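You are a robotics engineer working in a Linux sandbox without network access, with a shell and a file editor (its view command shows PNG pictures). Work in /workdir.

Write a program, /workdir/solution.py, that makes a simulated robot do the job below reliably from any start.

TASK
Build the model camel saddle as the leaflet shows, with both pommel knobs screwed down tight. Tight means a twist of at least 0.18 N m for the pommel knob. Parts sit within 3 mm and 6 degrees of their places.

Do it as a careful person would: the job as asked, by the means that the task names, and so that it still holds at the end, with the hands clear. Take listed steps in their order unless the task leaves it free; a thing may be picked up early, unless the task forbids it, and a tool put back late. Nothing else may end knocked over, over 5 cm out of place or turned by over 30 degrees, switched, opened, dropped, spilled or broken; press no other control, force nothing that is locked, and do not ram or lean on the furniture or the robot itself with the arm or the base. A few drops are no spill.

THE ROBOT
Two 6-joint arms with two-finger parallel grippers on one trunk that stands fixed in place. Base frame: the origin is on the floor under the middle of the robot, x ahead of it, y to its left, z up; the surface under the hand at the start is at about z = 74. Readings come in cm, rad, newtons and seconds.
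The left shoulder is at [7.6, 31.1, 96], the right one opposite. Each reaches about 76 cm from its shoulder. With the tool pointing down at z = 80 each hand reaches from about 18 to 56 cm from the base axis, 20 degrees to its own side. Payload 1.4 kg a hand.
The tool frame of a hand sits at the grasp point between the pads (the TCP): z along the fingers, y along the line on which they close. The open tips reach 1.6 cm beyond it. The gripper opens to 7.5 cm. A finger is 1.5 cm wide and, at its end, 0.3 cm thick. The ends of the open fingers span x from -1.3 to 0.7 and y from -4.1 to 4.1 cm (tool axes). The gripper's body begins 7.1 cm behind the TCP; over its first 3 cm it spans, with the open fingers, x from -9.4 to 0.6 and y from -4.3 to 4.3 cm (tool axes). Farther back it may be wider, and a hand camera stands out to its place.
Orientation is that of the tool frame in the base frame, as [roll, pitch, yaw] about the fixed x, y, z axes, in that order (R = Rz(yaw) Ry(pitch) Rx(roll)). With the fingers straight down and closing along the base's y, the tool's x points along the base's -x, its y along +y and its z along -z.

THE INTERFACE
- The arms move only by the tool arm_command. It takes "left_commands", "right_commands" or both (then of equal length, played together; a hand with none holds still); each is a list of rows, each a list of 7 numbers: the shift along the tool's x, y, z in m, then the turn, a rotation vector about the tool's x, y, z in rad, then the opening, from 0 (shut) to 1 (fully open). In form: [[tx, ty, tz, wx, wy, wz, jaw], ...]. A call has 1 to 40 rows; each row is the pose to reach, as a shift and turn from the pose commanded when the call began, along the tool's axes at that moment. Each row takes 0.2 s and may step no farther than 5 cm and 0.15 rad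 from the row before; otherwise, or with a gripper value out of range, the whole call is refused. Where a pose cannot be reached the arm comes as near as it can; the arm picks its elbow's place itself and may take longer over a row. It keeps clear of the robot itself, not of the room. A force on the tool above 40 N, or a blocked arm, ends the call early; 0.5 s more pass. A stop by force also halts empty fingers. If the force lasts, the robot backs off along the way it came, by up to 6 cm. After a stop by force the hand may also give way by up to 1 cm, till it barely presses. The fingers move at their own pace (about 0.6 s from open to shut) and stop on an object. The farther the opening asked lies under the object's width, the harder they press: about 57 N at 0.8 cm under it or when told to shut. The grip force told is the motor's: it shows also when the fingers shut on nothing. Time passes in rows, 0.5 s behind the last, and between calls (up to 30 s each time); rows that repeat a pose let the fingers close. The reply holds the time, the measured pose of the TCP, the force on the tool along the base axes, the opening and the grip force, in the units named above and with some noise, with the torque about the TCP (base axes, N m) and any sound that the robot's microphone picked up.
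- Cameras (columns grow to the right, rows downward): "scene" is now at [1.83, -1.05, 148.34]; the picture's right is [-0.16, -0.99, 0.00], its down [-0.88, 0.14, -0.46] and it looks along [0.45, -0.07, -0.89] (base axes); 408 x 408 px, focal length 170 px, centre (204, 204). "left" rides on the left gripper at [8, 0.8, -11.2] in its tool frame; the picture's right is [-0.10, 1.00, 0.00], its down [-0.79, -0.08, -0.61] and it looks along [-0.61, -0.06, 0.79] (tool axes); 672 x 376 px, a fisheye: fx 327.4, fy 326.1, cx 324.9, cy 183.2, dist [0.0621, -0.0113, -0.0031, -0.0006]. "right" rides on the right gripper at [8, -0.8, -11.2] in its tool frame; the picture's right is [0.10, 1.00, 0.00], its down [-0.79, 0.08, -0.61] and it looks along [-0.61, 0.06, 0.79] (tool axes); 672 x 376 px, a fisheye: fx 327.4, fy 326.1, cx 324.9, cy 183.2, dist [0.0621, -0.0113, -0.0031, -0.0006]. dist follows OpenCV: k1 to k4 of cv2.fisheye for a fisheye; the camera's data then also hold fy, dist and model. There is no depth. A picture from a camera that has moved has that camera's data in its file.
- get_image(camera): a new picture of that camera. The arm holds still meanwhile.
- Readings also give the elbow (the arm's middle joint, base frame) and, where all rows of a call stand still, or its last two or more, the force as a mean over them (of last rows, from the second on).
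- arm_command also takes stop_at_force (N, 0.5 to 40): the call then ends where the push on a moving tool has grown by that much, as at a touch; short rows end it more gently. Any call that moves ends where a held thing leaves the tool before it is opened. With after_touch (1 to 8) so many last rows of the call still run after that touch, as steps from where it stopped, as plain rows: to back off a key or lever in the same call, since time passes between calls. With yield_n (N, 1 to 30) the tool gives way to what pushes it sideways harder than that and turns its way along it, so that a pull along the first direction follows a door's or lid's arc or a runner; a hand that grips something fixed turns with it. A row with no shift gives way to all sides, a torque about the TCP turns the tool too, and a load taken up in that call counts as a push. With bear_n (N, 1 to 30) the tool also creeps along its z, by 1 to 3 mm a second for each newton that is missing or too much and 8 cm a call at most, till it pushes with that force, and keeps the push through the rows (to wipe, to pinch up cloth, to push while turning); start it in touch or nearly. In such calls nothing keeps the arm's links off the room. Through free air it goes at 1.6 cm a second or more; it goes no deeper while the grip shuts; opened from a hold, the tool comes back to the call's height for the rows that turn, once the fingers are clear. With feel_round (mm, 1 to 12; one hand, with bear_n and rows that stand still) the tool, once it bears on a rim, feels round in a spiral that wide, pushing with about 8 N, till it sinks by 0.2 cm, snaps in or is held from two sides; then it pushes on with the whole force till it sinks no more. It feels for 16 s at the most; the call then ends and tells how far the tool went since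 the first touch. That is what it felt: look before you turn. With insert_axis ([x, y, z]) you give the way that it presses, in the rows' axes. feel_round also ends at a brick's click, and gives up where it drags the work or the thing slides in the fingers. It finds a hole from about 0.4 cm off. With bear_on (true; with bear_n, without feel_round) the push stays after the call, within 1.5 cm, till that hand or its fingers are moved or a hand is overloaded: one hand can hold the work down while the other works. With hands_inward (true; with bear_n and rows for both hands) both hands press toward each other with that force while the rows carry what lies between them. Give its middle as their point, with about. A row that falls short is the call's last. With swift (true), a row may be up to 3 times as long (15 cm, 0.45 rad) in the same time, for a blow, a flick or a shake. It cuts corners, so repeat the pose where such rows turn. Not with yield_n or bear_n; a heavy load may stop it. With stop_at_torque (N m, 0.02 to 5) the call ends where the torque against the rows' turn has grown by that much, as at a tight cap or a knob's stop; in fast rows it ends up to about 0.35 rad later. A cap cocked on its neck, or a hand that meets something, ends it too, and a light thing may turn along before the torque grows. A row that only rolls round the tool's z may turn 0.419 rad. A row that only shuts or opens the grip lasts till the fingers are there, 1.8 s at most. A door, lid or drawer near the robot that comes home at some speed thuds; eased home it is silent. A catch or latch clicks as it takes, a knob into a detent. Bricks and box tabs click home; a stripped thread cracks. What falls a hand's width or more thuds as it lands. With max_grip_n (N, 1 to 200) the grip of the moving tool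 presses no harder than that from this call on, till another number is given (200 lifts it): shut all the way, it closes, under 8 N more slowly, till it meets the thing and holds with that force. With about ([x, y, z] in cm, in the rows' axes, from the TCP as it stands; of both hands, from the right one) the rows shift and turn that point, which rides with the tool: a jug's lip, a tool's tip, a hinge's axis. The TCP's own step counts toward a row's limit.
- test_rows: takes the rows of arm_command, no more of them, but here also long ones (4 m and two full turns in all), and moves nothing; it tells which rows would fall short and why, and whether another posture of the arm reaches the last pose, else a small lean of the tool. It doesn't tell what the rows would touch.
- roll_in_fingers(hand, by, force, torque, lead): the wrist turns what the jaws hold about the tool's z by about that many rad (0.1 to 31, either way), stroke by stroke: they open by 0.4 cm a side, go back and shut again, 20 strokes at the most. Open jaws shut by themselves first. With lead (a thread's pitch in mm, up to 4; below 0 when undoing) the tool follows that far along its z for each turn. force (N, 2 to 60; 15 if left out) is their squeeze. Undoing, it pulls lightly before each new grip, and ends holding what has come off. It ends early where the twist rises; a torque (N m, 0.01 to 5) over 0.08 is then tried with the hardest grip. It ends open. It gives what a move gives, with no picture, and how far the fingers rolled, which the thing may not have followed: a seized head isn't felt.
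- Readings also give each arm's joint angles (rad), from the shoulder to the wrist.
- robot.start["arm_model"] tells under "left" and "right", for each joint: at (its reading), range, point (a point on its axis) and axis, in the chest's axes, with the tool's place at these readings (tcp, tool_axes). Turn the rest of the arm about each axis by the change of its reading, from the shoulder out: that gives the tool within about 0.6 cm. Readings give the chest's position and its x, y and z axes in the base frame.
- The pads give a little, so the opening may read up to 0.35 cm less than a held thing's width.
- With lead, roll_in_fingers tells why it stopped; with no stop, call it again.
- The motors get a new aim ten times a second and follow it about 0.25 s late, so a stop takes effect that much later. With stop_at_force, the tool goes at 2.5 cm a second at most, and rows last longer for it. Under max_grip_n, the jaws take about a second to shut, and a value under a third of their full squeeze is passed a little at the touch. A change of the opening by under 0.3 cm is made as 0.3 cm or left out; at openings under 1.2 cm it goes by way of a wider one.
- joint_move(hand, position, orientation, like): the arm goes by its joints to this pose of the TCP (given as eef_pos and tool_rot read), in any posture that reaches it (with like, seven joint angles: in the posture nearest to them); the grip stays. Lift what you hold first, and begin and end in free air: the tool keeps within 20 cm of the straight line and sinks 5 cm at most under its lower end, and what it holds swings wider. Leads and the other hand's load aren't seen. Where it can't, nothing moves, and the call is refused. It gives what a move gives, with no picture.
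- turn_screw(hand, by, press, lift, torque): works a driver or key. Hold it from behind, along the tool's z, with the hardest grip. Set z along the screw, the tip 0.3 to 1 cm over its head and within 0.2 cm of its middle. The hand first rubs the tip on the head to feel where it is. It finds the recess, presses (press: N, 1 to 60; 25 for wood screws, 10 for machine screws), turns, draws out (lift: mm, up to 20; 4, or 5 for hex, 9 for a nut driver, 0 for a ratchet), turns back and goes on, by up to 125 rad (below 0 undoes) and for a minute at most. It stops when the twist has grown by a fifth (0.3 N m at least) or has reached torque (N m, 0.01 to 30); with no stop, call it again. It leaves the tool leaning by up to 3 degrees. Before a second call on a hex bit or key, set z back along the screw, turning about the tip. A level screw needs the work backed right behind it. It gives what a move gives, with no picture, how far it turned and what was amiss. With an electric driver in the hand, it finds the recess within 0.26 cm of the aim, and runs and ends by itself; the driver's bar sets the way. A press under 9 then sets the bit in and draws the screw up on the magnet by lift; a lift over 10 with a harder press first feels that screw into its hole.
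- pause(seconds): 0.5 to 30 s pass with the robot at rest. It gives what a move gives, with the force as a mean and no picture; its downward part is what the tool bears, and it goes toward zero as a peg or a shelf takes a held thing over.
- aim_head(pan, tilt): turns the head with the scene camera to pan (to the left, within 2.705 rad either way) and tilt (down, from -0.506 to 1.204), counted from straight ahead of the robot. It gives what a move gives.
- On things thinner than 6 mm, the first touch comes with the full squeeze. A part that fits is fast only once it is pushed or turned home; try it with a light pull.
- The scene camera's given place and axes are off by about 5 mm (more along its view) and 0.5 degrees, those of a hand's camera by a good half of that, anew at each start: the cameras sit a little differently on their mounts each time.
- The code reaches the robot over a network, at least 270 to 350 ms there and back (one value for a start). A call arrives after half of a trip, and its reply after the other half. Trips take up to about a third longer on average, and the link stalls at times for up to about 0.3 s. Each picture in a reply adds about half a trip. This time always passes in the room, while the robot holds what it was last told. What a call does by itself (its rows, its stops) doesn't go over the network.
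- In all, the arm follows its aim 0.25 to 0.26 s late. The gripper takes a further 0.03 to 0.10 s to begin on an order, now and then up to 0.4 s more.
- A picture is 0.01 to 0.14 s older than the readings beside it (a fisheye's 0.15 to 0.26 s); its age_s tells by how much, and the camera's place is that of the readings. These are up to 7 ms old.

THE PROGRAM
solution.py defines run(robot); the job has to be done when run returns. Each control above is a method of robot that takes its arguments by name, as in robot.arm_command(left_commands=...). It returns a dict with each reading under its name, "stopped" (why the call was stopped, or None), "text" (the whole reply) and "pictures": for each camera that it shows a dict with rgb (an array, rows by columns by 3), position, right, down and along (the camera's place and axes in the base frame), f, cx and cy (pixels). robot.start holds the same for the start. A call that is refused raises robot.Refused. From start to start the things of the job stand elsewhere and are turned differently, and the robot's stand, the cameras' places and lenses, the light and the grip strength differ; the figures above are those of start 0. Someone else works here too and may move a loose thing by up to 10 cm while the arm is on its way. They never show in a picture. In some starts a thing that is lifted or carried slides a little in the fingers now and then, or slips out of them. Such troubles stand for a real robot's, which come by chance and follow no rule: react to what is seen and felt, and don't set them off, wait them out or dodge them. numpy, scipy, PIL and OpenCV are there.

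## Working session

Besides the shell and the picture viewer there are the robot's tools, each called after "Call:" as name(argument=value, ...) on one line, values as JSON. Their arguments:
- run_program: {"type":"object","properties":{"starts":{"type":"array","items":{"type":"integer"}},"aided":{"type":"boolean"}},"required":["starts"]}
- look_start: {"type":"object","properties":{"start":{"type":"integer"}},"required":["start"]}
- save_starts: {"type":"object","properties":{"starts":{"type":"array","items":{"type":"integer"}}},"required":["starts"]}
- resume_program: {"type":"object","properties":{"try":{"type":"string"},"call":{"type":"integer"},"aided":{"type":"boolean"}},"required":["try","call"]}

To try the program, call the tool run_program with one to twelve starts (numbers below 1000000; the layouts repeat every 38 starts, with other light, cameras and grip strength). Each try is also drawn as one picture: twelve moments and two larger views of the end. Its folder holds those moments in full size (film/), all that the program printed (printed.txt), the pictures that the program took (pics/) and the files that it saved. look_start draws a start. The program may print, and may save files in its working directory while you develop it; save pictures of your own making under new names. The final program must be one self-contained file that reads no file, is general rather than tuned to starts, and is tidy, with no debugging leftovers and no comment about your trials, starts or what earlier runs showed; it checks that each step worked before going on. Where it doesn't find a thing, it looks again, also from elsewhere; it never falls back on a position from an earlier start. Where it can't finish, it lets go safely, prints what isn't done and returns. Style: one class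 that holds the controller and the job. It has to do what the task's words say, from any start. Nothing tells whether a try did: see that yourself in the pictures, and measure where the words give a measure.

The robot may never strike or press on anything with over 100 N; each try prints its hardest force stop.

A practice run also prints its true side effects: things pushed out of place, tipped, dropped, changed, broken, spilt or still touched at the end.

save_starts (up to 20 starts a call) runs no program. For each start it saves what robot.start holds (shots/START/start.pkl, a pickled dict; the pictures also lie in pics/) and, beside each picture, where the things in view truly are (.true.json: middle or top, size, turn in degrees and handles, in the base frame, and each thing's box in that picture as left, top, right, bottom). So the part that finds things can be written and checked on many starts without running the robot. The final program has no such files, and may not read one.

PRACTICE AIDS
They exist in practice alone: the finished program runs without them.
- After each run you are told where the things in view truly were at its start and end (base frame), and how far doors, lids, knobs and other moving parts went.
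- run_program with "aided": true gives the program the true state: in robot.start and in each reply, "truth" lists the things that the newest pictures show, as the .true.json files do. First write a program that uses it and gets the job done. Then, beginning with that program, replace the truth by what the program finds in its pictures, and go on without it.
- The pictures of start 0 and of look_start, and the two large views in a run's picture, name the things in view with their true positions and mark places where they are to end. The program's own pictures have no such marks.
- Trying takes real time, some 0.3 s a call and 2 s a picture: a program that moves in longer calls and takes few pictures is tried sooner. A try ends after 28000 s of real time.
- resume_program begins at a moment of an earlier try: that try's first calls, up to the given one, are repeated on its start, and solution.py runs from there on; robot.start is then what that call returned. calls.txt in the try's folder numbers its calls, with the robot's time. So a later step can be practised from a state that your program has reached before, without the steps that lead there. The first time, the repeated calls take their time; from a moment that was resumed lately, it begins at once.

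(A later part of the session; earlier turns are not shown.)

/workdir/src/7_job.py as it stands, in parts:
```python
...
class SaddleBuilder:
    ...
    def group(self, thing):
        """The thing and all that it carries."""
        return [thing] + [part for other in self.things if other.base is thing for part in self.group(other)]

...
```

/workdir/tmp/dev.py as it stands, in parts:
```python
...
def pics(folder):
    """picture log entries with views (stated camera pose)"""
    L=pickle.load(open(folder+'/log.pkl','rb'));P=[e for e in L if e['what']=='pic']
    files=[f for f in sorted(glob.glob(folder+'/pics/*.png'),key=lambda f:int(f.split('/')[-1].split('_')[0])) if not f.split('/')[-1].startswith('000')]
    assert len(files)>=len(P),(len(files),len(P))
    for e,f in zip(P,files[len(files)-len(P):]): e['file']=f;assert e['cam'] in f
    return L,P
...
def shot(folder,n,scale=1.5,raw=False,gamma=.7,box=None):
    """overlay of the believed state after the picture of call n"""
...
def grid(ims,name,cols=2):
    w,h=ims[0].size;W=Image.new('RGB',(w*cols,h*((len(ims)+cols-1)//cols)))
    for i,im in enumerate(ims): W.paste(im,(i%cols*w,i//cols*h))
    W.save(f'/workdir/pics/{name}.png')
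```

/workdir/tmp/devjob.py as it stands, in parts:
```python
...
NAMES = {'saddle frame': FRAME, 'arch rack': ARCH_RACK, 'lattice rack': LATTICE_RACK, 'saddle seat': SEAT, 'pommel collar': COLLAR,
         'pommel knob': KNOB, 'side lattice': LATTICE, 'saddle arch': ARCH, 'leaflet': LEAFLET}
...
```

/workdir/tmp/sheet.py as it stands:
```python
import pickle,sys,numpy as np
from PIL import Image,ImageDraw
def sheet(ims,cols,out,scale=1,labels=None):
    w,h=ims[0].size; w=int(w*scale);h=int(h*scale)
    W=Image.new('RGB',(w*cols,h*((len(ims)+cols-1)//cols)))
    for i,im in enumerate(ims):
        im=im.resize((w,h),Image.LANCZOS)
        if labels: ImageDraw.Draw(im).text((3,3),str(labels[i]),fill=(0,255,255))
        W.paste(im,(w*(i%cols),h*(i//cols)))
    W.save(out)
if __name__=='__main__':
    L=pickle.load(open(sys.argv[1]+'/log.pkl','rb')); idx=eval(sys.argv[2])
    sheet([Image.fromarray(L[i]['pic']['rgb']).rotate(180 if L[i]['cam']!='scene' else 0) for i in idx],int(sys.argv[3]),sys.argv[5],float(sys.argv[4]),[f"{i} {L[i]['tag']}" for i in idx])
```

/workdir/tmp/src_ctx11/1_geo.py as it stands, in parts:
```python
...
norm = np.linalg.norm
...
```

Call:
run_program(starts=[632,633,634,635,636,637,638,639,640,641,642,665], aided=true)

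```text
start 632: the program ran to its end; ended at 1940 s after 967 calls; force stops 0; side effects: none; picture: runs/040_start632/film.png
truly, at the start (base frame, cm): saddle frame middle [41.6, 15.2, 75.2], turned -84.0 degrees; saddle arch middle [33.7, 40.8, 83.3], turned -72.0 degrees; side lattice middle [38.1, -8.6, 78.7], turned -89.0 degrees; pommel collar middle [37.1, 50.9, 75.5], turned 50.0 degrees; saddle arch middle [35.6, 34.7, 83.3], turned -72.0 degrees; side lattice middle [44.1, -8.5, 78.7], turned -89.0 degrees; pommel collar middle [20.7, 14.6, 75.5], turned 56.0 degrees; saddle seat middle [26.7, -8.1, 75.3], turned -98.0 degrees; pommel knob middle [51.3, -23.8, 75.5], turned -109.0 degrees; pommel knob middle [53.6, -4.3, 75.5], turned 20.0 degrees; arch rack middle [34.7, 37.8, 75.3], turned -72.0 degrees; lattice rack middle [41.1, -8.6, 75.3], turned -89.0 degrees; leaflet middle [70.3, 22.6, 87.3], turned -81.0 degrees
truly, at the end (base frame, cm): saddle frame middle [36.5, 20.5, 75.2], turned 13.0 degrees; saddle arch middle [45.0, 22.5, 83.1], turned -167.0 degrees; side lattice middle [35.0, 26.3, 78.6], turned 13.0 degrees; pommel collar middle [27.9, 18.4, 88.9], turned 40.0 degrees; saddle arch middle [27.9, 18.4, 83.2], turned 13.0 degrees; side lattice middle [37.9, 14.7, 78.6], turned 13.0 degrees; pommel collar middle [45.0, 22.5, 88.9], turned 161.0 degrees; saddle seat middle [36.5, 20.4, 87.5], turned 14.0 degrees; pommel knob middle [45.0, 22.5, 91.9], turned 44.0 degrees; pommel knob middle [27.9, 18.4, 91.9], turned 140.0 degrees; arch rack middle [34.7, 37.8, 75.3], turned -72.0 degrees
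The saddle is built and both knobs are tight.

start 633: the program ran to its end; ended at 1867 s after 880 calls; force stops 0; side effects: none; picture: runs/040_start633/film.png
truly, at the start (base frame, cm): saddle frame middle [43.7, 5.6, 75.2], turned -1.0 degrees; saddle arch middle [35.2, 32.7, 83.3], turned -56.0 degrees; side lattice middle [47.4, -14.5, 78.7], turned -105.0 degrees; pommel collar middle [36.3, 49.8, 75.5], turned 80.0 degrees; saddle arch middle [38.8, 27.3, 83.3], turned -56.0 degrees; side lattice middle [53.2, -16.1, 78.7], turned -105.0 degrees; pommel collar middle [23.7, 27.8, 75.5], turned 47.0 degrees; saddle seat middle [22.8, 3.9, 75.3], turned 83.0 degrees; pommel knob middle [37.7, -29.3, 75.5], turned -19.0 degrees; pommel knob middle [46.9, -34.9, 75.5], turned 81.0 degrees; arch rack middle [37.0, 30.0, 75.3], turned -56.0 degrees; lattice rack middle [50.3, -15.3, 75.3], turned -105.0 degrees; leaflet middle [72.0, 0.6, 87.3], turned -90.0 degrees
truly, at the end (base frame, cm): saddle frame middle [36.8, 0.8, 75.2], turned -107.0 degrees; saddle arch middle [34.2, -7.6, 83.2], turned -107.0 degrees; side lattice middle [31.1, 2.6, 78.6], turned -107.0 degrees; pommel collar middle [34.2, -7.6, 88.9], turned -48.0 degrees; saddle arch middle [39.4, 9.2, 83.2], turned -108.0 degrees; side lattice middle [42.6, -0.9, 78.6], turned -107.0 degrees; pommel collar middle [39.3, 9.3, 88.9], turned 7.0 degrees; saddle seat middle [36.8, 0.9, 87.5], turned 73.0 degrees; pommel knob middle [34.2, -7.6, 91.9], turned 109.0 degrees; pommel knob middle [39.4, 9.2, 91.9], turned 170.0 degrees; arch rack middle [37.0, 30.0, 75.3], turned -56.0 degrees
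The saddle is built and both knobs are tight.

start 634: the program ran to its end; ended at 1874 s after 912 calls; force stops 0; side effects: none; picture: runs/040_start634/film.png
truly, at the start (base frame, cm): saddle frame middle [49.3, 7.8, 75.2], turned -20.0 degrees; saddle arch middle [44.8, 32.9, 83.3], turned -86.0 degrees; side lattice middle [51.1, -18.1, 78.7], turned -121.0 degrees; pommel collar middle [28.6, -1.0, 75.5], turned 178.0 degrees; saddle arch middle [45.3, 26.5, 83.3], turned -86.0 degrees; side lattice middle [56.3, -21.2, 78.7], turned -121.0 degrees; pommel collar middle [51.8, 40.0, 75.5], turned 61.0 degrees; saddle seat middle [26.4, -17.3, 75.3], turned -70.0 degrees; pommel knob middle [47.4, -33.6, 75.5], turned 119.0 degrees; pommel knob middle [62.7, -38.4, 75.5], turned 177.0 degrees; arch rack middle [45.1, 29.7, 75.3], turned -86.0 degrees; lattice rack middle [53.7, -19.7, 75.3], turned -121.0 degrees
truly, at the end (base frame, cm): saddle frame middle [31.5, 8.8, 75.2], turned -91.0 degrees; saddle arch middle [31.7, 17.6, 83.2], turned 88.0 degrees; side lattice middle [25.6, 8.9, 78.6], turned -92.0 degrees; saddle arch middle [31.3, 0.0, 83.2], turned -91.0 degrees; side lattice middle [37.5, 8.7, 78.6], turned -91.0 degrees; pommel collar middle [31.7, 17.6, 88.9], turned -99.0 degrees; saddle seat middle [31.5, 8.8, 87.5], turned -92.0 degrees; pommel knob middle [31.3, 0.0, 91.9], turned -86.0 degrees; pommel knob middle [31.7, 17.6, 91.9], turned 53.0 degrees
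The saddle is built and both knobs are tight.

start 635: the program ran to its end; ended at 1764 s after 879 calls; force stops 0; side effects: none; picture: runs/040_start635/film.png
truly, at the start (base frame, cm): saddle frame middle [36.3, 22.5, 75.2], turned -33.0 degrees; saddle arch middle [47.0, 51.3, 83.3], turned -52.0 degrees; side lattice middle [46.8, -4.6, 78.7], turned -72.0 degrees; pommel collar middle [19.5, 48.3, 75.5], turned -77.0 degrees; saddle arch middle [50.9, 46.3, 83.3], turned -52.0 degrees; side lattice middle [52.5, -2.8, 78.7], turned -72.0 degrees; pommel collar middle [35.0, 49.8, 75.5], turned -132.0 degrees; saddle seat middle [37.7, -22.7, 75.3], turned 3.0 degrees; pommel knob middle [33.2, -2.5, 75.5], turned 179.0 degrees; pommel knob middle [57.1, 10.5, 75.5], turned 105.0 degrees; arch rack middle [48.9, 48.8, 75.3], turned -52.0 degrees; lattice rack middle [49.7, -3.7, 75.3], turned -72.0 degrees
truly, at the end (base frame, cm): saddle frame middle [36.3, 22.4, 75.2], turned -33.0 degrees; saddle arch middle [43.6, 17.7, 83.2], turned -33.0 degrees; side lattice middle [33.0, 17.4, 78.6], turned -33.0 degrees; pommel collar middle [28.9, 27.2, 88.9], turned -113.0 degrees; saddle arch middle [28.9, 27.2, 83.2], turned 147.0 degrees; side lattice middle [39.6, 27.4, 78.6], turned -33.0 degrees; pommel collar middle [43.6, 17.6, 88.9], turned 146.0 degrees; saddle seat middle [36.3, 22.4, 87.5], turned -33.0 degrees; pommel knob middle [43.6, 17.7, 91.9], turned -52.0 degrees; pommel knob middle [28.9, 27.2, 91.9], turned 139.0 degrees; arch rack middle [48.9, 48.8, 75.3], turned -52.0 degrees
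The saddle is built and both knobs are tight.

start 636: the program ran to its end; ended at 1966 s after 940 calls; force stops 0; side effects: none; picture: runs/040_start636/film.png
truly, at the start (base frame, cm): saddle frame middle [48.6, 20.2, 75.2], turned 27.0 degrees; saddle arch middle [51.5, 46.4, 83.3], turned -102.0 degrees; side lattice middle [52.1, -8.6, 78.7], turned -57.0 degrees; pommel collar middle [51.0, 54.7, 75.5], turned -146.0 degrees; saddle arch middle [50.2, 40.2, 83.3], turned -102.0 degrees; side lattice middle [57.2, -5.3, 78.7], turned -57.0 degrees; pommel collar middle [25.6, 27.4, 75.5], turned 176.0 degrees; saddle seat middle [40.5, -9.4, 75.3], turned -86.0 degrees; pommel knob middle [32.8, -15.4, 75.5], turned 50.0 degrees; pommel knob middle [41.2, -28.5, 75.5], turned 36.0 degrees; arch rack middle [50.9, 43.3, 75.3], turned -102.0 degrees
truly, at the end (base frame, cm): saddle frame middle [31.4, 5.8, 75.2], turned -90.0 degrees; saddle arch middle [31.4, 14.6, 83.2], turned 89.0 degrees; side lattice middle [25.4, 5.8, 78.6], turned -90.0 degrees; pommel collar middle [31.3, -3.0, 88.9], turned 102.0 degrees; saddle arch middle [31.3, -3.0, 83.1], turned 90.0 degrees; side lattice middle [37.4, 5.8, 78.6], turned -91.0 degrees; pommel collar middle [31.4, 14.6, 88.9], turned 83.0 degrees; saddle seat middle [31.4, 5.8, 87.5], turned -90.0 degrees; pommel knob middle [31.4, 14.6, 91.9], turned 79.0 degrees; pommel knob middle [31.3, -3.0, 91.9], turned -166.0 degrees; arch rack middle [50.8, 43.3, 75.3], turned -102.0 degrees
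trouble: the arm was stopped: stopped in row 9 (right hand): the held thing left the tool; the commanded pose is now the measured one
The saddle is built and both knobs are tight.

start 637: the program ran to its end; ended at 1841 s after 917 calls; force stops 0; side effects: none; picture: runs/040_start637/film.png
truly, at the start (base frame, cm): saddle frame middle [36.2, 8.1, 75.2], turned 91.0 degrees; saddle arch middle [41.5, 36.4, 83.3], turned -73.0 degrees; side lattice middle [40.8, -16.5, 78.7], turned -121.0 degrees; pommel collar middle [27.3, 38.3, 75.5], turned -146.0 degrees; saddle arch middle [43.3, 30.3, 83.3], turned -73.0 degrees; side lattice middle [46.0, -19.6, 78.7], turned -121.0 degrees; pommel collar middle [50.8, 3.3, 75.5], turned 103.0 degrees; saddle seat middle [25.9, -17.6, 75.3], turned 119.0 degrees; pommel knob middle [37.5, -41.1, 75.5], turned 103.0 degrees; pommel knob middle [59.1, -33.4, 75.5], turned 75.0 degrees; arch rack middle [42.4, 33.4, 75.3], turned -73.0 degrees; lattice rack middle [43.4, -18.1, 75.3], turned -121.0 degrees
truly, at the end (base frame, cm): saddle frame middle [28.9, 9.8, 75.2], turned 89.0 degrees; saddle arch middle [28.9, 18.6, 83.2], turned -91.0 degrees; side lattice middle [22.9, 9.9, 78.6], turned -91.0 degrees; pommel collar middle [28.9, 18.6, 88.9], turned 102.0 degrees; saddle arch middle [28.8, 1.1, 83.2], turned -91.0 degrees; side lattice middle [34.9, 9.8, 78.6], turned -91.0 degrees; pommel collar middle [28.8, 1.0, 88.9], turned 145.0 degrees; saddle seat middle [28.9, 9.9, 87.5], turned 89.0 degrees; pommel knob middle [28.8, 1.1, 91.9], turned -83.0 degrees; pommel knob middle [28.9, 18.6, 91.9], turned -167.0 degrees; arch rack middle [42.4, 33.4, 75.3], turned -73.0 degrees
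trouble: the knob is not where it was
The saddle is built and both knobs are tight.

start 638: the program ran to its end; ended at 1927 s after 919 calls; force stops 0; side effects: none; picture: runs/040_start638/film.png
truly, at the start (base frame, cm): saddle frame middle [45.2, 17.4, 75.2], turned 74.0 degrees; saddle arch middle [48.6, 42.9, 83.3], turned -82.0 degrees; side lattice middle [48.3, -15.4, 78.7], turned -85.0 degrees; pommel collar middle [27.1, 2.1, 75.5], turned 120.0 degrees; saddle arch middle [49.5, 36.5, 83.3], turned -82.0 degrees; side lattice middle [54.3, -14.9, 78.7], turned -85.0 degrees; pommel collar middle [36.8, 39.5, 75.5], turned -92.0 degrees; saddle seat middle [28.7, -30.2, 75.3], turned -83.0 degrees; pommel knob middle [46.5, -30.8, 75.5], turned 148.0 degrees; arch rack middle [49.1, 39.7, 75.3], turned -82.0 degrees; leaflet middle [72.0, 20.5, 87.3], turned -86.0 degrees; lattice rack middle [51.3, -15.1, 75.3], turned -85.0 degrees
truly, at the end (base frame, cm): saddle frame middle [28.0, 2.7, 75.2], turned 90.0 degrees; saddle arch middle [28.0, -6.0, 83.2], turned 90.0 degrees; side lattice middle [22.0, 2.7, 78.6], turned -90.0 degrees; pommel collar middle [28.0, -6.1, 88.9], turned 99.0 degrees; saddle arch middle [28.0, 11.5, 83.2], turned -90.0 degrees; side lattice middle [34.0, 2.7, 78.6], turned 90.0 degrees; pommel collar middle [27.9, 11.5, 88.9], turned 152.0 degrees; saddle seat middle [28.0, 2.7, 87.5], turned 90.0 degrees; pommel knob middle [28.0, -6.0, 91.9], turned -63.0 degrees; pommel knob middle [28.0, 11.5, 91.9], turned 140.0 degrees; arch rack middle [49.1, 39.7, 75.3], turned -82.0 degrees
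The saddle is built and both knobs are tight.

start 639: the program ran to its end; ended at 1883 s after 920 calls; force stops 0; side effects: none; picture: runs/040_start639/film.png
truly, at the start (base frame, cm): saddle frame middle [51.6, 8.5, 75.2], turned 1.0 degrees; saddle arch middle [41.0, 32.2, 83.3], turned -85.0 degrees; side lattice middle [58.3, -21.2, 78.7], turned -113.0 degrees; pommel collar middle [64.0, 29.9, 75.5], turned -158.0 degrees; saddle arch middle [41.6, 25.8, 83.3], turned -85.0 degrees; side lattice middle [63.8, -23.6, 78.7], turned -113.0 degrees; pommel collar middle [29.5, 7.7, 75.5], turned 115.0 degrees; saddle seat middle [37.0, -34.8, 75.3], turned -59.0 degrees; pommel knob middle [41.4, -5.0, 75.5], turned 157.0 degrees; pommel knob middle [36.0, -20.3, 75.5], turned 78.0 degrees; arch rack middle [41.3, 29.0, 75.3], turned -85.0 degrees; lattice rack middle [61.1, -22.4, 75.3], turned -113.0 degrees
truly, at the end (base frame, cm): saddle frame middle [34.3, -8.9, 75.2], turned -89.0 degrees; saddle arch middle [34.4, -17.6, 83.2], turned -89.0 degrees; side lattice middle [28.3, -8.9, 78.6], turned -90.0 degrees; pommel collar middle [34.1, -0.1, 88.9], turned 112.0 degrees; saddle arch middle [34.1, -0.1, 83.2], turned -89.0 degrees; side lattice middle [40.3, -8.7, 78.6], turned -89.0 degrees; pommel collar middle [34.4, -17.7, 88.9], turned 141.0 degrees; saddle seat middle [34.3, -8.9, 87.5], turned 92.0 degrees; pommel knob middle [34.4, -17.6, 91.9], turned -133.0 degrees; pommel knob middle [34.1, -0.1, 91.9], turned 176.0 degrees
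The saddle is built and both knobs are tight.

start 640: the program ran to its end; ended at 2036 s after 1029 calls; force stops 0; side effects: none; picture: runs/040_start640/film.png
truly, at the start (base frame, cm): saddle frame middle [48.4, 6.2, 75.2], turned 0.0 degrees; saddle arch middle [53.3, 30.0, 83.3], turned -96.0 degrees; side lattice middle [59.5, -17.0, 78.7], turned -85.0 degrees; pommel collar middle [35.2, 18.2, 75.5], turned -51.0 degrees; saddle arch middle [52.6, 23.7, 83.3], turned -96.0 degrees; side lattice middle [65.5, -16.5, 78.7], turned -85.0 degrees; pommel collar middle [52.5, 48.8, 75.5], turned -62.0 degrees; saddle seat middle [49.4, -21.6, 75.3], turned -88.0 degrees; pommel knob middle [38.2, -5.3, 75.5], turned 91.0 degrees; pommel knob middle [42.5, -11.1, 75.5], turned 21.0 degrees; arch rack middle [52.9, 26.8, 75.3], turned -96.0 degrees
truly, at the end (base frame, cm): saddle frame middle [34.6, 8.7, 75.2], turned -104.0 degrees; saddle arch middle [36.8, 17.2, 83.2], turned -105.0 degrees; side lattice middle [28.8, 10.2, 78.6], turned 75.0 degrees; pommel collar middle [36.8, 17.2, 88.9], turned -133.0 degrees; saddle arch middle [32.4, 0.2, 83.2], turned -105.0 degrees; side lattice middle [40.4, 7.2, 78.6], turned -104.0 degrees; pommel collar middle [32.5, 0.2, 88.9], turned -165.0 degrees; saddle seat middle [34.7, 8.7, 87.5], turned -104.0 degrees; pommel knob middle [36.8, 17.2, 91.9], turned -57.0 degrees; pommel knob middle [32.4, 0.2, 91.9], turned 142.0 degrees
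The saddle is built and both knobs are tight.

start 641: the program ran to its end; ended at 1846 s after 871 calls; force stops 0; side effects: none; picture: runs/040_start641/film.png
truly, at the start (base frame, cm): saddle frame middle [46.4, 7.0, 75.2], turned -23.0 degrees; saddle arch middle [49.0, 36.9, 83.3], turned -115.0 degrees; side lattice middle [50.9, -20.5, 78.7], turned -98.0 degrees; pommel collar middle [21.9, 23.3, 75.5], turned 1.0 degrees; saddle arch middle [46.3, 31.1, 83.3], turned -115.0 degrees; side lattice middle [56.8, -21.4, 78.7], turned -98.0 degrees; pommel collar middle [33.2, 31.7, 75.5], turned 173.0 degrees; saddle seat middle [39.4, -20.0, 75.3], turned 78.0 degrees; pommel knob middle [71.5, -29.0, 75.5], turned -150.0 degrees; pommel knob middle [55.9, -34.1, 75.5], turned 85.0 degrees; arch rack middle [47.7, 34.0, 75.3], turned -115.0 degrees; lattice rack middle [53.9, -21.0, 75.3], turned -98.0 degrees; leaflet middle [74.2, 9.6, 87.3], turned -95.0 degrees
truly, at the end (base frame, cm): saddle frame middle [31.0, 4.9, 75.2], turned -105.0 degrees; saddle arch middle [33.2, 13.4, 83.2], turned 75.0 degrees; side lattice middle [25.2, 6.4, 78.6], turned -105.0 degrees; pommel collar middle [28.8, -3.6, 88.9], turned 12.0 degrees; saddle arch middle [28.8, -3.6, 83.1], turned 75.0 degrees; side lattice middle [36.8, 3.3, 78.6], turned -105.0 degrees; pommel collar middle [33.2, 13.4, 88.9], turned 71.0 degrees; saddle seat middle [31.1, 4.9, 87.5], turned 76.0 degrees; pommel knob middle [33.2, 13.4, 91.9], turned 57.0 degrees; pommel knob middle [28.8, -3.6, 91.9], turned -22.0 degrees
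The saddle is built and both knobs are tight.

start 642: the program ran to its end; ended at 2235 s after 1329 calls; force stops 0; side effects: none; picture: runs/040_start642/film.png
truly, at the start (base frame, cm): saddle frame middle [45.7, 12.2, 75.2], turned -118.0 degrees; saddle arch middle [40.0, 38.2, 83.3], turned -93.0 degrees; side lattice middle [36.2, -15.3, 78.7], turned -88.0 degrees; pommel collar middle [47.1, 48.4, 75.5], turned -90.0 degrees; saddle arch middle [39.6, 31.8, 83.3], turned -93.0 degrees; side lattice middle [42.2, -15.0, 78.7], turned -88.0 degrees; pommel collar middle [26.0, 7.8, 75.5], turned 158.0 degrees; saddle seat middle [23.3, -16.2, 75.3], turned -102.0 degrees; pommel knob middle [60.7, -21.8, 75.5], turned 101.0 degrees; pommel knob middle [49.7, -27.3, 75.5], turned -93.0 degrees; lattice rack middle [39.2, -15.2, 75.3], turned -88.0 degrees; arch rack middle [39.8, 35.0, 75.3], turned -93.0 degrees; leaflet middle [71.8, 13.7, 87.3], turned -92.0 degrees
truly, at the end (base frame, cm): saddle frame middle [31.6, 11.8, 75.2], turned -105.0 degrees; saddle arch middle [29.2, 3.3, 83.2], turned 75.0 degrees; side lattice middle [25.8, 13.4, 78.6], turned -105.0 degrees; pommel collar middle [47.1, 48.4, 75.5], turned -90.0 degrees; saddle arch middle [39.6, 31.9, 83.4], turned -94.0 degrees; side lattice middle [40.0, 21.0, 76.8], turned -130.0 degrees; pommel collar middle [36.2, -28.1, 75.5], turned 90.0 degrees; saddle seat middle [23.3, -16.2, 75.3], turned -102.0 degrees; pommel knob middle [60.7, -21.8, 75.5], turned 101.0 degrees; pommel knob middle [49.7, -27.3, 75.5], turned -93.0 degrees; arch rack middle [39.8, 35.0, 75.3], turned -93.0 degrees
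trouble: the arm was stopped: stopped in row 6 (right hand): the held thing left the tool; the commanded pose is now the measured one
trouble: the frame is not where it was
trouble: the frame is not where it was
trouble: the hand's goal is blocked or out of reach
trouble: the arch does not go in
trouble: the arch does not go in
trouble: the arch does not go in
trouble: the frame is not where it was
not done: fit the arch, fit the seat, fit the collar, fit the collar, fit the knob, fit the knob

start 665: the program ran to its end; ended at 1963 s after 918 calls; force stops 0; side effects: none; picture: runs/040_start665/film.png
truly, at the start (base frame, cm): saddle frame middle [42.0, 5.7, 75.2], turned -97.0 degrees; saddle arch middle [37.7, 35.5, 83.3], turned -87.0 degrees; side lattice middle [44.8, -22.8, 78.7], turned -61.0 degrees; pommel collar middle [19.7, 6.4, 75.5], turned 169.0 degrees; saddle arch middle [38.0, 29.1, 83.3], turned -87.0 degrees; side lattice middle [50.0, -19.9, 78.7], turned -61.0 degrees; pommel collar middle [22.5, 32.0, 75.5], turned 53.0 degrees; saddle seat middle [30.3, -20.4, 75.3], turned -113.0 degrees; pommel knob middle [42.1, -41.6, 75.5], turned 22.0 degrees; pommel knob middle [60.3, -36.7, 75.5], turned -142.0 degrees; arch rack middle [37.9, 32.3, 75.3], turned -87.0 degrees; lattice rack middle [47.4, -21.4, 75.3], turned -61.0 degrees; leaflet middle [68.5, 11.3, 87.3], turned -83.0 degrees
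truly, at the end (base frame, cm): saddle frame middle [31.3, 8.1, 75.2], turned -89.0 degrees; saddle arch middle [31.2, 16.9, 83.2], turned 91.0 degrees; side lattice middle [25.3, 8.1, 78.6], turned 91.0 degrees; saddle arch middle [31.3, -0.7, 83.2], turned -90.0 degrees; side lattice middle [37.3, 8.2, 78.6], turned 91.0 degrees; pommel collar middle [31.2, 16.9, 88.9], turned -105.0 degrees; saddle seat middle [31.2, 8.2, 87.5], turned -90.0 degrees; pommel knob middle [31.3, -0.7, 91.9], turned -165.0 degrees; pommel knob middle [31.2, 16.9, 91.9], turned -25.0 degrees; arch rack middle [37.9, 32.3, 75.3], turned -87.0 degrees
The saddle is built and both knobs are tight.
```

```bash
cd /workdir && grep -v "  match" runs/040_start642/notes.txt | cut -c1-210 | head -50
```

```text
[13] calib l [0.04 0.11 0.04] err [ 0.2 -0.8 -0.4  2.3 -0.7  0.3]
[23] calib r [0.13 0.3  0.08] err [ 0.3 -1.1 -0.1  0.1  3.2  1.4]
[52] surveyed
[52] PICK r collar [26.  8.] at [0. 0.] pitch 0 yaw 68 cost 0.4
[75] SET DOWN [ 36. -28.  74.] -68
[83] PICK l frame [46. 12.] at [0. 6.] pitch 0 yaw 180 cost 1.3
[105] SET DOWN [31.5 12.  74. ] 75
[114] PICK r side lattice [ 36. -15.] at [-1.5  0. ] pitch 10 yaw 0 cost 0.3
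[155] PICK r side lattice [ 42. -15.] at [-1.5  0. ] pitch 10 yaw 0 cost 0.4
[172] TROUBLE send:1006 < send:2152 < travel:1487 < approach:1521 < insert:1650 < insert:2230 < deliver:1699
[174] PICK r side lattice [ 42. -15.] at [-1.5  0. ] pitch 10 yaw 0 cost 0.4
[194]   hold* side lattice 0.38 0.34 n56 c6 [-0.31  0.   -1.16 -0.04 -0.31 -0.19] true-believed [ 6.89 -0.03  1.51] yaw -0.9 tilt 15/0.6
[196]   hold* side lattice 0.46 0.44 n62 c5 [-0.29 -0.01 -1.29  0.04  1.27 -0.03] true-believed [ 7.03 -0.01  3.05] yaw -1.1 tilt 15/0.9
[202]   hold* side lattice 0.51 0.49 n62 c1 [-0.17 -0.04 -0.32 -0.07  0.33 -0.03] true-believed [ 7.09 -0.02  3.37] yaw -1.0 tilt 14/0.3
[208]   hold* side lattice 0.44 0.41 n61 c5 [ 0.02  0.04  0.96  0.07  0.17 -0.38] true-believed [7.03 0.02 2.44] yaw -0.6 tilt 14/0.2
[217]   hold* side lattice 0.47 0.45 n60 c3 [ 0.02  0.02 -0.99  0.09 -0.3   0.01] true-believed [7.11 0.01 3.41] yaw -0.0 tilt 14/0.5
[219]   hold* side lattice 0.40 0.38 n66 c8 [ 0.79 -0.07 -0.63 -0.08 -3.9   0.42] true-believed [ 6.79 -0.01  3.55] yaw -0.5 tilt 14/3.9
[221]   hold* side lattice 0.48 0.42 n60 c11 [-1.31 -0.02  0.2  -0.04  5.64  0.58] true-believed [ 7.36 -0.02  4.11] yaw -1.6 tilt 19/6.3
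[236]   seat 0.19 dz -0.22
[236] INSERT tries 2 true-believed [ 7.16 -0.01  3.31] yaw -1.0 tilt 14/0.1
[236] PICK l arch [40. 38.] at [0. 0.] pitch 0 yaw 0 cost 0.2
[281] PICK l arch [40. 32.] at [0. 0.] pitch 0 yaw 0 cost 0.3
[368]  down 6 more; miss [0.44 0.04 0.67] [ 0.35 -1.74 -0.26] true-believed [ 0.22  0.02 -0.04] yaw 0.3 tilt 3/1.8
[370]   hold* arch 0.36 0.34 n142 c18 [  4.28  -0.    -0.35  -0.54 -16.76   2.4 ] true-believed [-0.39  0.06  1.26] yaw 4.0 tilt 11/10.4
[375]   hold* arch 0.64 0.60 n129 c14 [ 0.17  0.06  1.24  0.14 -2.23  6.56] true-believed [-0.1  -0.17 -0.3 ] yaw 0.4 tilt 4/3.7
[389]   hold arch 0.63 0.60 n124 c8 [ 0.63 -0.02  0.04 -0.13 -2.87  1.5 ] true-believed [-0.1  -0.11 -0.25] yaw 0.6 tilt 4/3.2
[397]   hold* arch 0.66 0.61 n135 c4 [ 0.75 -0.03  0.03 -0.29 -3.44  1.92] true-believed [ 0.03  0.02 -0.28] yaw -0.1 tilt 2/0.7
[403]   hold arch 0.66 0.63 n109 c4 [ 0.47 -0.06  0.07 -0.22 -2.19  0.54] true-believed [-0.01 -0.13 -0.28] yaw 0.1 tilt 3/2.9
[417] TROUBLE look:1192 < approach:1524 < insert:1650 < insert:2230 < deliver:1699
[425] found frame [31.3 11.6] None moved 0.6 err 0.2
[425] surveyed
[427] TROUBLE look:1192 < approach:1524 < insert:1650 < insert:2230 < deliver:1699
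[432] found frame [31.3 11.6] None moved 0.0 err 0.2
[432] surveyed
[434]   hold* arch 0.80 0.68 n147 c2 [-0.4   0.01 -0.08  0.24  1.75  3.3 ] true-believed [-0.   -0.15  0.04] yaw 0.3 tilt 3/2.8
[444]   hold arch 0.80 0.79 n139 c5 [ 0.24 -0.19  0.02 -0.69 -1.11  0.36] true-believed [0.13 0.04 0.08] yaw -0.1 tilt 1/1.3
[456]  down 6 more; miss [-0.12 -0.59  0.62] [-1.92  0.18  0.47] true-believed [0.35 0.03 0.11] yaw 0.5 tilt 2/1.9
[458]   hold* arch 0.73 0.72 n86 c25 [  2.59  -0.91   0.4   -3.59 -11.94  -0.07] true-believed [ 0.03 -0.05  0.01] yaw -0.0 tilt 6/7.0
[478]   hold arch 0.77 0.73 n92 c3 [ 0.32  0.02  0.01 -0.01 -1.24  0.55] true-believed [ 0.1   0.11 -0.16] yaw -0.2 tilt 3/3.1
[495]   hold* arch 0.79 0.74 n86 c5 [ 0.72 -0.07 -0.   -0.59 -3.12  1.13] true-believed [ 0.09  0.06 -0.19] yaw 0.3 tilt 1/0.9
[508]   hold arch 0.74 0.70 n81 c7 [ 0.73 -0.19  0.03 -0.86 -3.32  0.95] true-believed [-0.08  0.08 -0.18] yaw 0.1 tilt 4/3.6
[516]   hold* arch 0.79 0.72 n89 c3 [ 1.01 -0.28  0.05 -1.38 -4.53  1.14] true-believed [ 0.02  0.04 -0.2 ] yaw 0.0 tilt 1/0.9
[538]   hold arch 0.71 0.66 n91 c3 [ 0.51 -0.13  0.02 -0.69 -2.29  0.28] true-believed [-0.01  0.08 -0.26] yaw -0.2 tilt 3/2.9
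[553]   hold* arch 0.69 0.65 n96 c3 [ 0.97 -0.28  0.06 -1.37 -4.33  0.4 ] true-believed [-0.04  0.02 -0.21] yaw -0.3 tilt 3/2.8
[568]   hold arch 0.74 0.69 n99 c2 [ 0.38 -0.1  -0.01 -0.47 -1.7  -0.11] true-believed [-0.    0.05 -0.1 ] yaw -0.2 tilt 3/2.6
[583]   hold* arch 0.78 0.75 n97 c2 [ 0.8  -0.24 -0.01 -1.09 -3.66 -0.37] true-believed [ 0.02  0.09 -0.16] yaw -0.1 tilt 3/3.4
[598] TROUBLE travel:1476 < approach:1533 < insert:1650 < insert:2230 < deliver:1699
[603]   hold* arch 0.77 0.74 n92 c3 [-0.07  0.11 -0.74  0.33  0.15 -0.49] true-believed [-0.07 -0.22  0.03] yaw -0.8 tilt 1/2.2
[620] PICK l arch [40. 32.] at [0. 0.] pitch 0 yaw 30 cost 0.7
[648]   hold* arch 0.69 0.65 n160 c8 [ 0.91  0.67  0.13  3.02 -4.77  2.81] true-believed [ 0.04 -0.14 -0.24] yaw -0.6 tilt 5/4.5
```

View /workdir/runs/040_start642/film.png

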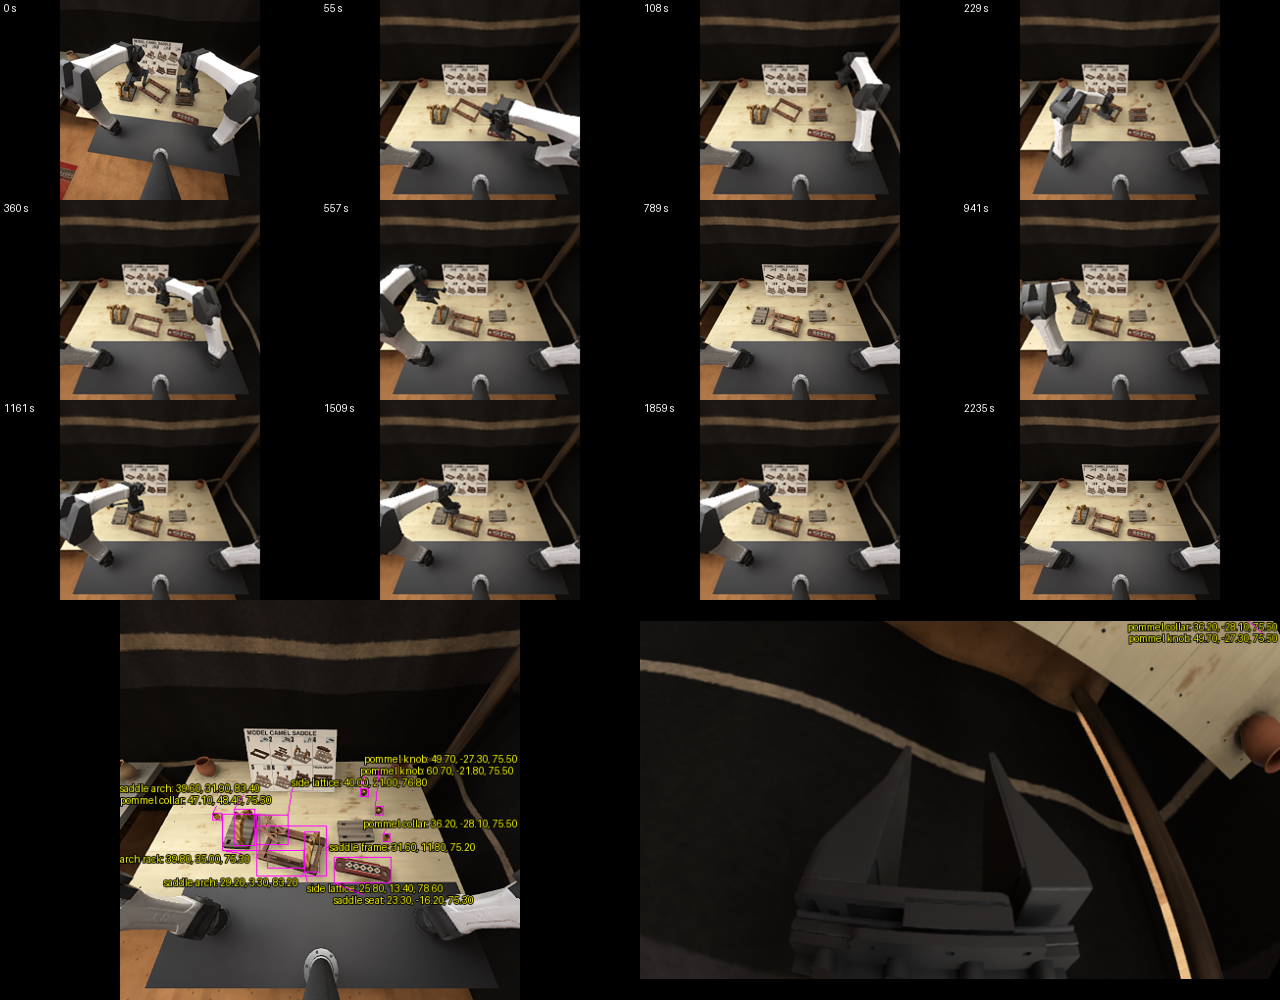

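```bash
cd /workdir && sed -n 30,80p tmp/dev.py; cat > tmp/r642.py <<'E'
exec(open('tmp/replay.py').read().split("if __name__")[0])
L,P=pics('runs/040_start642')
for e in P:
    if 165<e['n']<240:
        print(e['n'],e['cam'],[(np.round(t['centre'],1).tolist(),t['yaw'],t['tilt']) for t in e['truth'] or [] if t['name']=='side lattice' and t['centre'][0]>30])
E
python3 tmp/r642.py | head -24; grep -n "^17[0-4]" runs/040_start642/calls.txt | cut -c1-250; grep -H "left the tool\|slipped" runs/0[234]*/printed.txt | cut -c1-90
```

```text
    im=(255*(im/255.)**.7).astype(np.uint8)
    for u in range((u0//20+1)*20,u0+w,20):
        x=int((u-u0+.5)*scale);cv2.line(im,(x,0),(x,8),(0,255,255));cv2.putText(im,str(u),(x-12,20),0,.4,(0,255,255))
        for v in range((v0//20+1)*20,v0+h,20): cv2.circle(im,(x,int((v-v0+.5)*scale)),1,(0,255,255),-1)
    for v in range((v0//20+1)*20,v0+h,20):
        y=int((v-v0+.5)*scale);cv2.line(im,(0,y),(8,y),(0,255,255));cv2.putText(im,str(v),(10,y+4),0,.4,(0,255,255))
    return Image.fromarray(im)
def crude_blind(v,h):
    pts=np.array([[0,0],[560,0],[572,90],[520,170],[442,242],[428,242],[436,80],[356,80],[356,50],[278,50],[278,226],[260,228],[148,86],[215,30],[215,0]])
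    if h=='left': pts=np.array([[150,0],[117,86],[150,150],[257,244],[270,244],[256,92],[345,84],[345,46],[422,46],[424,230],[438,230],[558,88],[490,20],[490,0]])
    else: pts=pts[1:]
    m=np.zeros((376,672),np.uint8);cv2.fillPoly(m,[np.int32([671,375]-pts)],1)
    v.blind=cv2.dilate(m,np.ones((7,7),np.uint8))>0
def rectify(v,T,xs,ys,ppc=40):
    # picture on the plane z=0 of T
    X,Y=np.meshgrid(np.arange(xs[0],xs[1],1/ppc),np.arange(ys[1],ys[0],-1/ppc))
    px=project(v,apply(inv(v.T)@T,np.dstack([X,Y,0*X]))).astype(np.float32)
    im=cv2.remap(v.rgb,px,None,cv2.INTER_CUBIC);im=(255*(im/255.)**.65).astype(np.uint8)
    for x in range(int(np.ceil(xs[0])),int(xs[1])+1):
        cv2.putText(im,str(x),(int((x-xs[0])*ppc)-4,12),0,.4,(0,255,255))
        for y in range(int(np.ceil(ys[0])),int(ys[1])+1): cv2.circle(im,(int((x-xs[0])*ppc),int((ys[1]-y)*ppc)),1,(0,255,255),-1)
    for y in range(int(np.ceil(ys[0])),int(ys[1])+1): cv2.putText(im,str(y),(2,int((ys[1]-y)*ppc)+4),0,.4,(0,255,255))
    return Image.fromarray(im)
KIND_DEV=1
exec(open('/workdir/tmp/devjob.py').read())
KIND={k.name:k for k in NAMES.values()}
def pics(folder):
    """picture log entries with views (stated camera pose)"""
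    L=pickle.load(open(folder+'/log.pkl','rb'));P=[e for e in L if e['what']=='pic']
    files=[f for f in sorted(glob.glob(folder+'/pics/*.png'),key=lambda f:int(f.split('/')[-1].split('_')[0])) if not f.split('/')[-1].startswith('000')]
    assert len(files)>=len(P),(len(files),len(P))
    for e,f in zip(P,files[len(files)-len(P):]): e['file']=f;assert e['cam'] in f
    return L,P
def viewof(f):
    return make_view({**json.load(open(f[:-3]+'json')),'rgb':np.array(Image.open(f).convert('RGB'))})
def alltruth(P):
    out=[]
    for e in P:
        for t in e['truth'] or []:
            if t['name'] in NAMES and not any(o['name']==t['name'] and norm(np.subtract(o['centre'],t['centre']))<1 for o in out): out.append(t)
    return out
def state_at(L,n,what=None):
    return [e for e in L if e['n']==n and 'things' in e and (what is None or e['what']==what)][-1]
def shot(folder,n,scale=1.5,raw=False,gamma=.7,box=None):
    """overlay of the believed state after the picture of call n"""
    L,P=CACHE.setdefault(folder,None) or CACHE.__setitem__(folder,pics(folder)) or CACHE[folder]
    e=[p for p in P if p['n']<=n][-1];v=viewof(e['file']);s=state_at(L,e['n'])
    if e['cam']!='scene':
        A=s['arms'][e['cam']=='right'];v.T=s['cam'] if not isinstance(s['cam'],str) else v.T;v.blind=hidden_by_hand(v,A['mount'],A['width'])
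    v.rgb=(255*(v.rgb/255.)**gamma).astype(np.uint8)
    im=overlay(v,[] if raw else [(KIND[t['kind']].form,t['T']) for t in s['things']],scale)
166 right [([42.2, -15.0, 78.7], -88.0, 0)]
168 right [([42.2, -15.0, 78.7], -88.0, 0)]
171 right [([42.0, -15.1, 81.6], -88.0, 1)]
177 right [([42.2, -8.3, 79.0], -93.0, 15)]
179 right [([42.2, -8.3, 79.0], -93.0, 15)]
181 right [([42.2, -8.3, 79.0], -93.0, 15)]
183 right [([42.2, -8.3, 79.0], -93.0, 15)]
185 right [([42.2, -8.3, 79.0], -93.0, 15)]
187 right [([42.2, -8.3, 79.0], -93.0, 15)]
190 right [([42.0, -8.3, 81.9], -90.0, 15)]
192 right [([38.1, 13.7, 88.5], -106.0, 15)]
194 right [([39.1, 16.5, 82.4], -106.0, 15)]
196 right [([39.0, 17.1, 83.5], -106.0, 15)]
198 right [([38.9, 17.0, 83.7], -106.0, 15)]
200 right [([38.9, 17.0, 83.8], -106.0, 15)]
202 right [([39.0, 17.2, 83.8], -106.0, 14)]
204 right [([38.9, 17.1, 83.4], -106.0, 14)]
206 right [([39.0, 17.1, 83.6], -106.0, 14)]
208 right [([39.1, 17.1, 82.2], -106.0, 14)]
211 right [([39.2, 17.2, 84.4], -106.0, 14)]
213 right [([38.1, 13.9, 90.2], -106.0, 14)]
215 right [([39.5, 17.2, 85.3], -106.0, 13)]
217 right [([39.1, 17.1, 84.2], -105.0, 14)]
219 right [([38.8, 17.1, 84.6], -105.0, 14)]
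170:170 354.6 s arm_command
171:171 354.9 s get_image
172:172 358.6 s arm_command
173:173 360.4 s pause
174:174 362.9 s arm_command
runs/021_start0/printed.txt:[182] FAILED RuntimeError('the arm was stopped: stopped in row
runs/030_start435/printed.txt:trouble: the arm was stopped: stopped in row 6 (right hand):
runs/031_start461/printed.txt:trouble: the arm was stopped: stopped in row 5 (right hand):
runs/036_start557/printed.txt:trouble: the arm was stopped: stopped in row 6 (left hand): 
runs/036_start557/printed.txt:trouble: the arm was stopped: stopped in row 5 (right hand):
runs/036_start557/printed.txt:trouble: the arm was stopped: stopped in row 6 (left hand): 
runs/036_start557/printed.txt:trouble: the arm was stopped: stopped in row 6 (left hand): 
runs/037_start614/printed.txt:trouble: the arm was stopped: stopped in row 8 (left hand): 
runs/037_start614/printed.txt:trouble: the arm was stopped: stopped in row 6 (left hand): 
runs/037_start619/printed.txt:trouble: the arm was stopped: stopped in row 7 (right hand):
runs/038_start608/printed.txt:trouble: the arm was stopped: stopped in row 5 (right hand):
runs/038_start613/printed.txt:trouble: the arm was stopped: stopped in row 5 (right hand):
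runs/039_start626/printed.txt:trouble: the arm was stopped: stopped in row 8 (right hand):
runs/039_start626/printed.txt:trouble: the arm was stopped: stopped in row 9 (left hand): 
runs/039_start627/printed.txt:trouble: the arm was stopped: stopped in row 8 (right hand):
runs/039_start628/printed.txt:trouble: the arm was stopped: stopped in row 9 (right hand):
runs/040_start636/printed.txt:trouble: the arm was stopped: stopped in row 9 (right hand):
runs/040_start642/printed.txt:trouble: the arm was stopped: stopped in row 6 (right hand):
```

```bash
cd /workdir && sed -n 80,100p tmp/dev.py; cat > tmp/slips.py <<'E'
exec(open('tmp/replay.py').read().split("if __name__")[0])
import os,re
for d in sorted(glob.glob('runs/0[34]*')):
    if not os.path.exists(d+'/notes.txt') or 'left the tool' not in open(d+'/printed.txt').read(): continue
    L,P=pics(d);N=open(d+'/notes.txt').read().split('\n');last=None
    for l in N:
        if 'PICK' in l: last=l
        if 'TROUBLE send' in l:
            n=int(l[1:l.index(']')]);b=[e for e in P if e['n']<n][-1]
            kind=re.search(r'PICK . (.*?) \[',last).group(1)
            S=[e for e in L if e['what']=='send' and e['n']<n][-1];p=S['read'][:3,3]
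            def near(e):
                c=[t for t in e['truth'] or [] if t['name'] in NAMES and NAMES[t['name']].name==kind]
                if c:
                    t=min(c,key=lambda t:norm(t['centre']-p));return e['n'],np.round(t['centre'],1).tolist(),t['yaw'],t['tilt']
            a=[x for x in (near(e) for e in P if e['n']>n) if x][0]
            print(d[5:],kind,'pick',last[:6],n,' '.join(w.split(':')[0] for w in l.split(' < ')[2:5]),near(b),a)
E
python3 tmp/slips.py; python3 - <<'E'
exec(open('/workdir/tmp/dev.py').read())
d='/workdir/runs/040_start642'
grid([shot(d,n,1.0) for n in (177,179,190,192)],2,'s642')
E
```

```text
    im=overlay(v,[] if raw else [(KIND[t['kind']].form,t['T']) for t in s['things']],scale)
    return im.crop([int(b*scale) for b in box]) if box else im
CACHE={}
def grid(ims,name,cols=2):
    w,h=ims[0].size;W=Image.new('RGB',(w*cols,h*((len(ims)+cols-1)//cols)))
    for i,im in enumerate(ims): W.paste(im,(i%cols*w,i//cols*h))
    W.save(f'/workdir/pics/{name}.png')
030_start435 knob pick [633]  654 travel set_down set_down (653, [59.8, -10.6, 78.8], 153.0, 0) (656, [61.5, -7.1, 75.5], 170.0, 0)
031_start461 seat pick [383]  404 travel approach insert (403, [25.0, -23.0, 78.5], 30.0, 0) (410, [27.7, -23.1, 75.3], 28.0, 0)
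036_start557 frame pick [52] P 75 travel set_down set_down (74, [43.9, 5.6, 78.3], -1.0, 1) (78, [38.6, 5.4, 75.2], -5.0, 0)
036_start557 arch pick [436]  458 travel approach insert (457, [38.9, 27.4, 86.5], -56.0, 1) (467, [40.4, 27.6, 84.9], -60.0, 0)
036_start557 collar pick [582]  604 travel approach insert (603, [26.4, 49.8, 78.6], 80.0, 0) (607, [34.7, 45.3, 75.2], 28.0, 90)
036_start557 collar pick [610]  627 travel set_down set_down (626, [34.9, 45.4, 78.2], 28.0, 90) (629, [36.7, 50.8, 75.5], 56.0, 180)
038_start608 frame pick [50] P 75 travel set_down set_down (74, [42.1, -2.1, 78.4], 149.0, 1) (78, [42.0, -1.8, 75.2], 152.0, 0)
038_start613 seat pick [362]  386 travel approach insert (385, [47.4, -44.5, 78.0], 0.0, 1) (388, [47.0, -45.3, 75.3], -2.0, 0)
039_start626 seat pick [290]  305 glide move pick (303, [35.8, -23.3, 75.3], 180.0, 0) (311, [35.5, -23.4, 75.3], -179.0, 0)
039_start626 collar pick [393]  411 travel approach insert (410, [27.9, 20.9, 78.6], -19.0, 0) (413, [39.9, 14.6, 75.2], -111.0, 90)
039_start627 seat pick [260]  282 glide move pick (280, [30.3, -20.4, 75.3], -113.0, 0) (286, [30.1, -20.7, 75.3], -113.0, 0)
039_start627 seat pick [304]  309 travel approach reach_round (308, [21.6, -18.6, 75.3], -118.0, 0) (317, [21.6, -18.6, 75.3], -118.0, 0)
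039_start628 seat pick [257]  275 glide move pick (273, [32.0, -36.0, 75.3], -91.0, 0) (279, [31.6, -35.7, 75.3], -91.0, 0)
040_start636 seat pick [272]  293 glide move pick (291, [31.8, -32.0, 75.3], 135.0, 0) (297, [31.5, -32.1, 75.3], 135.0, 0)
040_start642 side lattice pick [155]  172 travel approach insert (171, [42.0, -15.1, 81.6], -88.0, 1) (177, [42.2, -8.3, 79.0], -93.0, 15)Traceback (most recent call last):
  File "<stdin>", line 3, in <module>
  File "<string>", line 84, in grid
TypeError: unsupported operand type(s) for +: 'int' and 'str'
```

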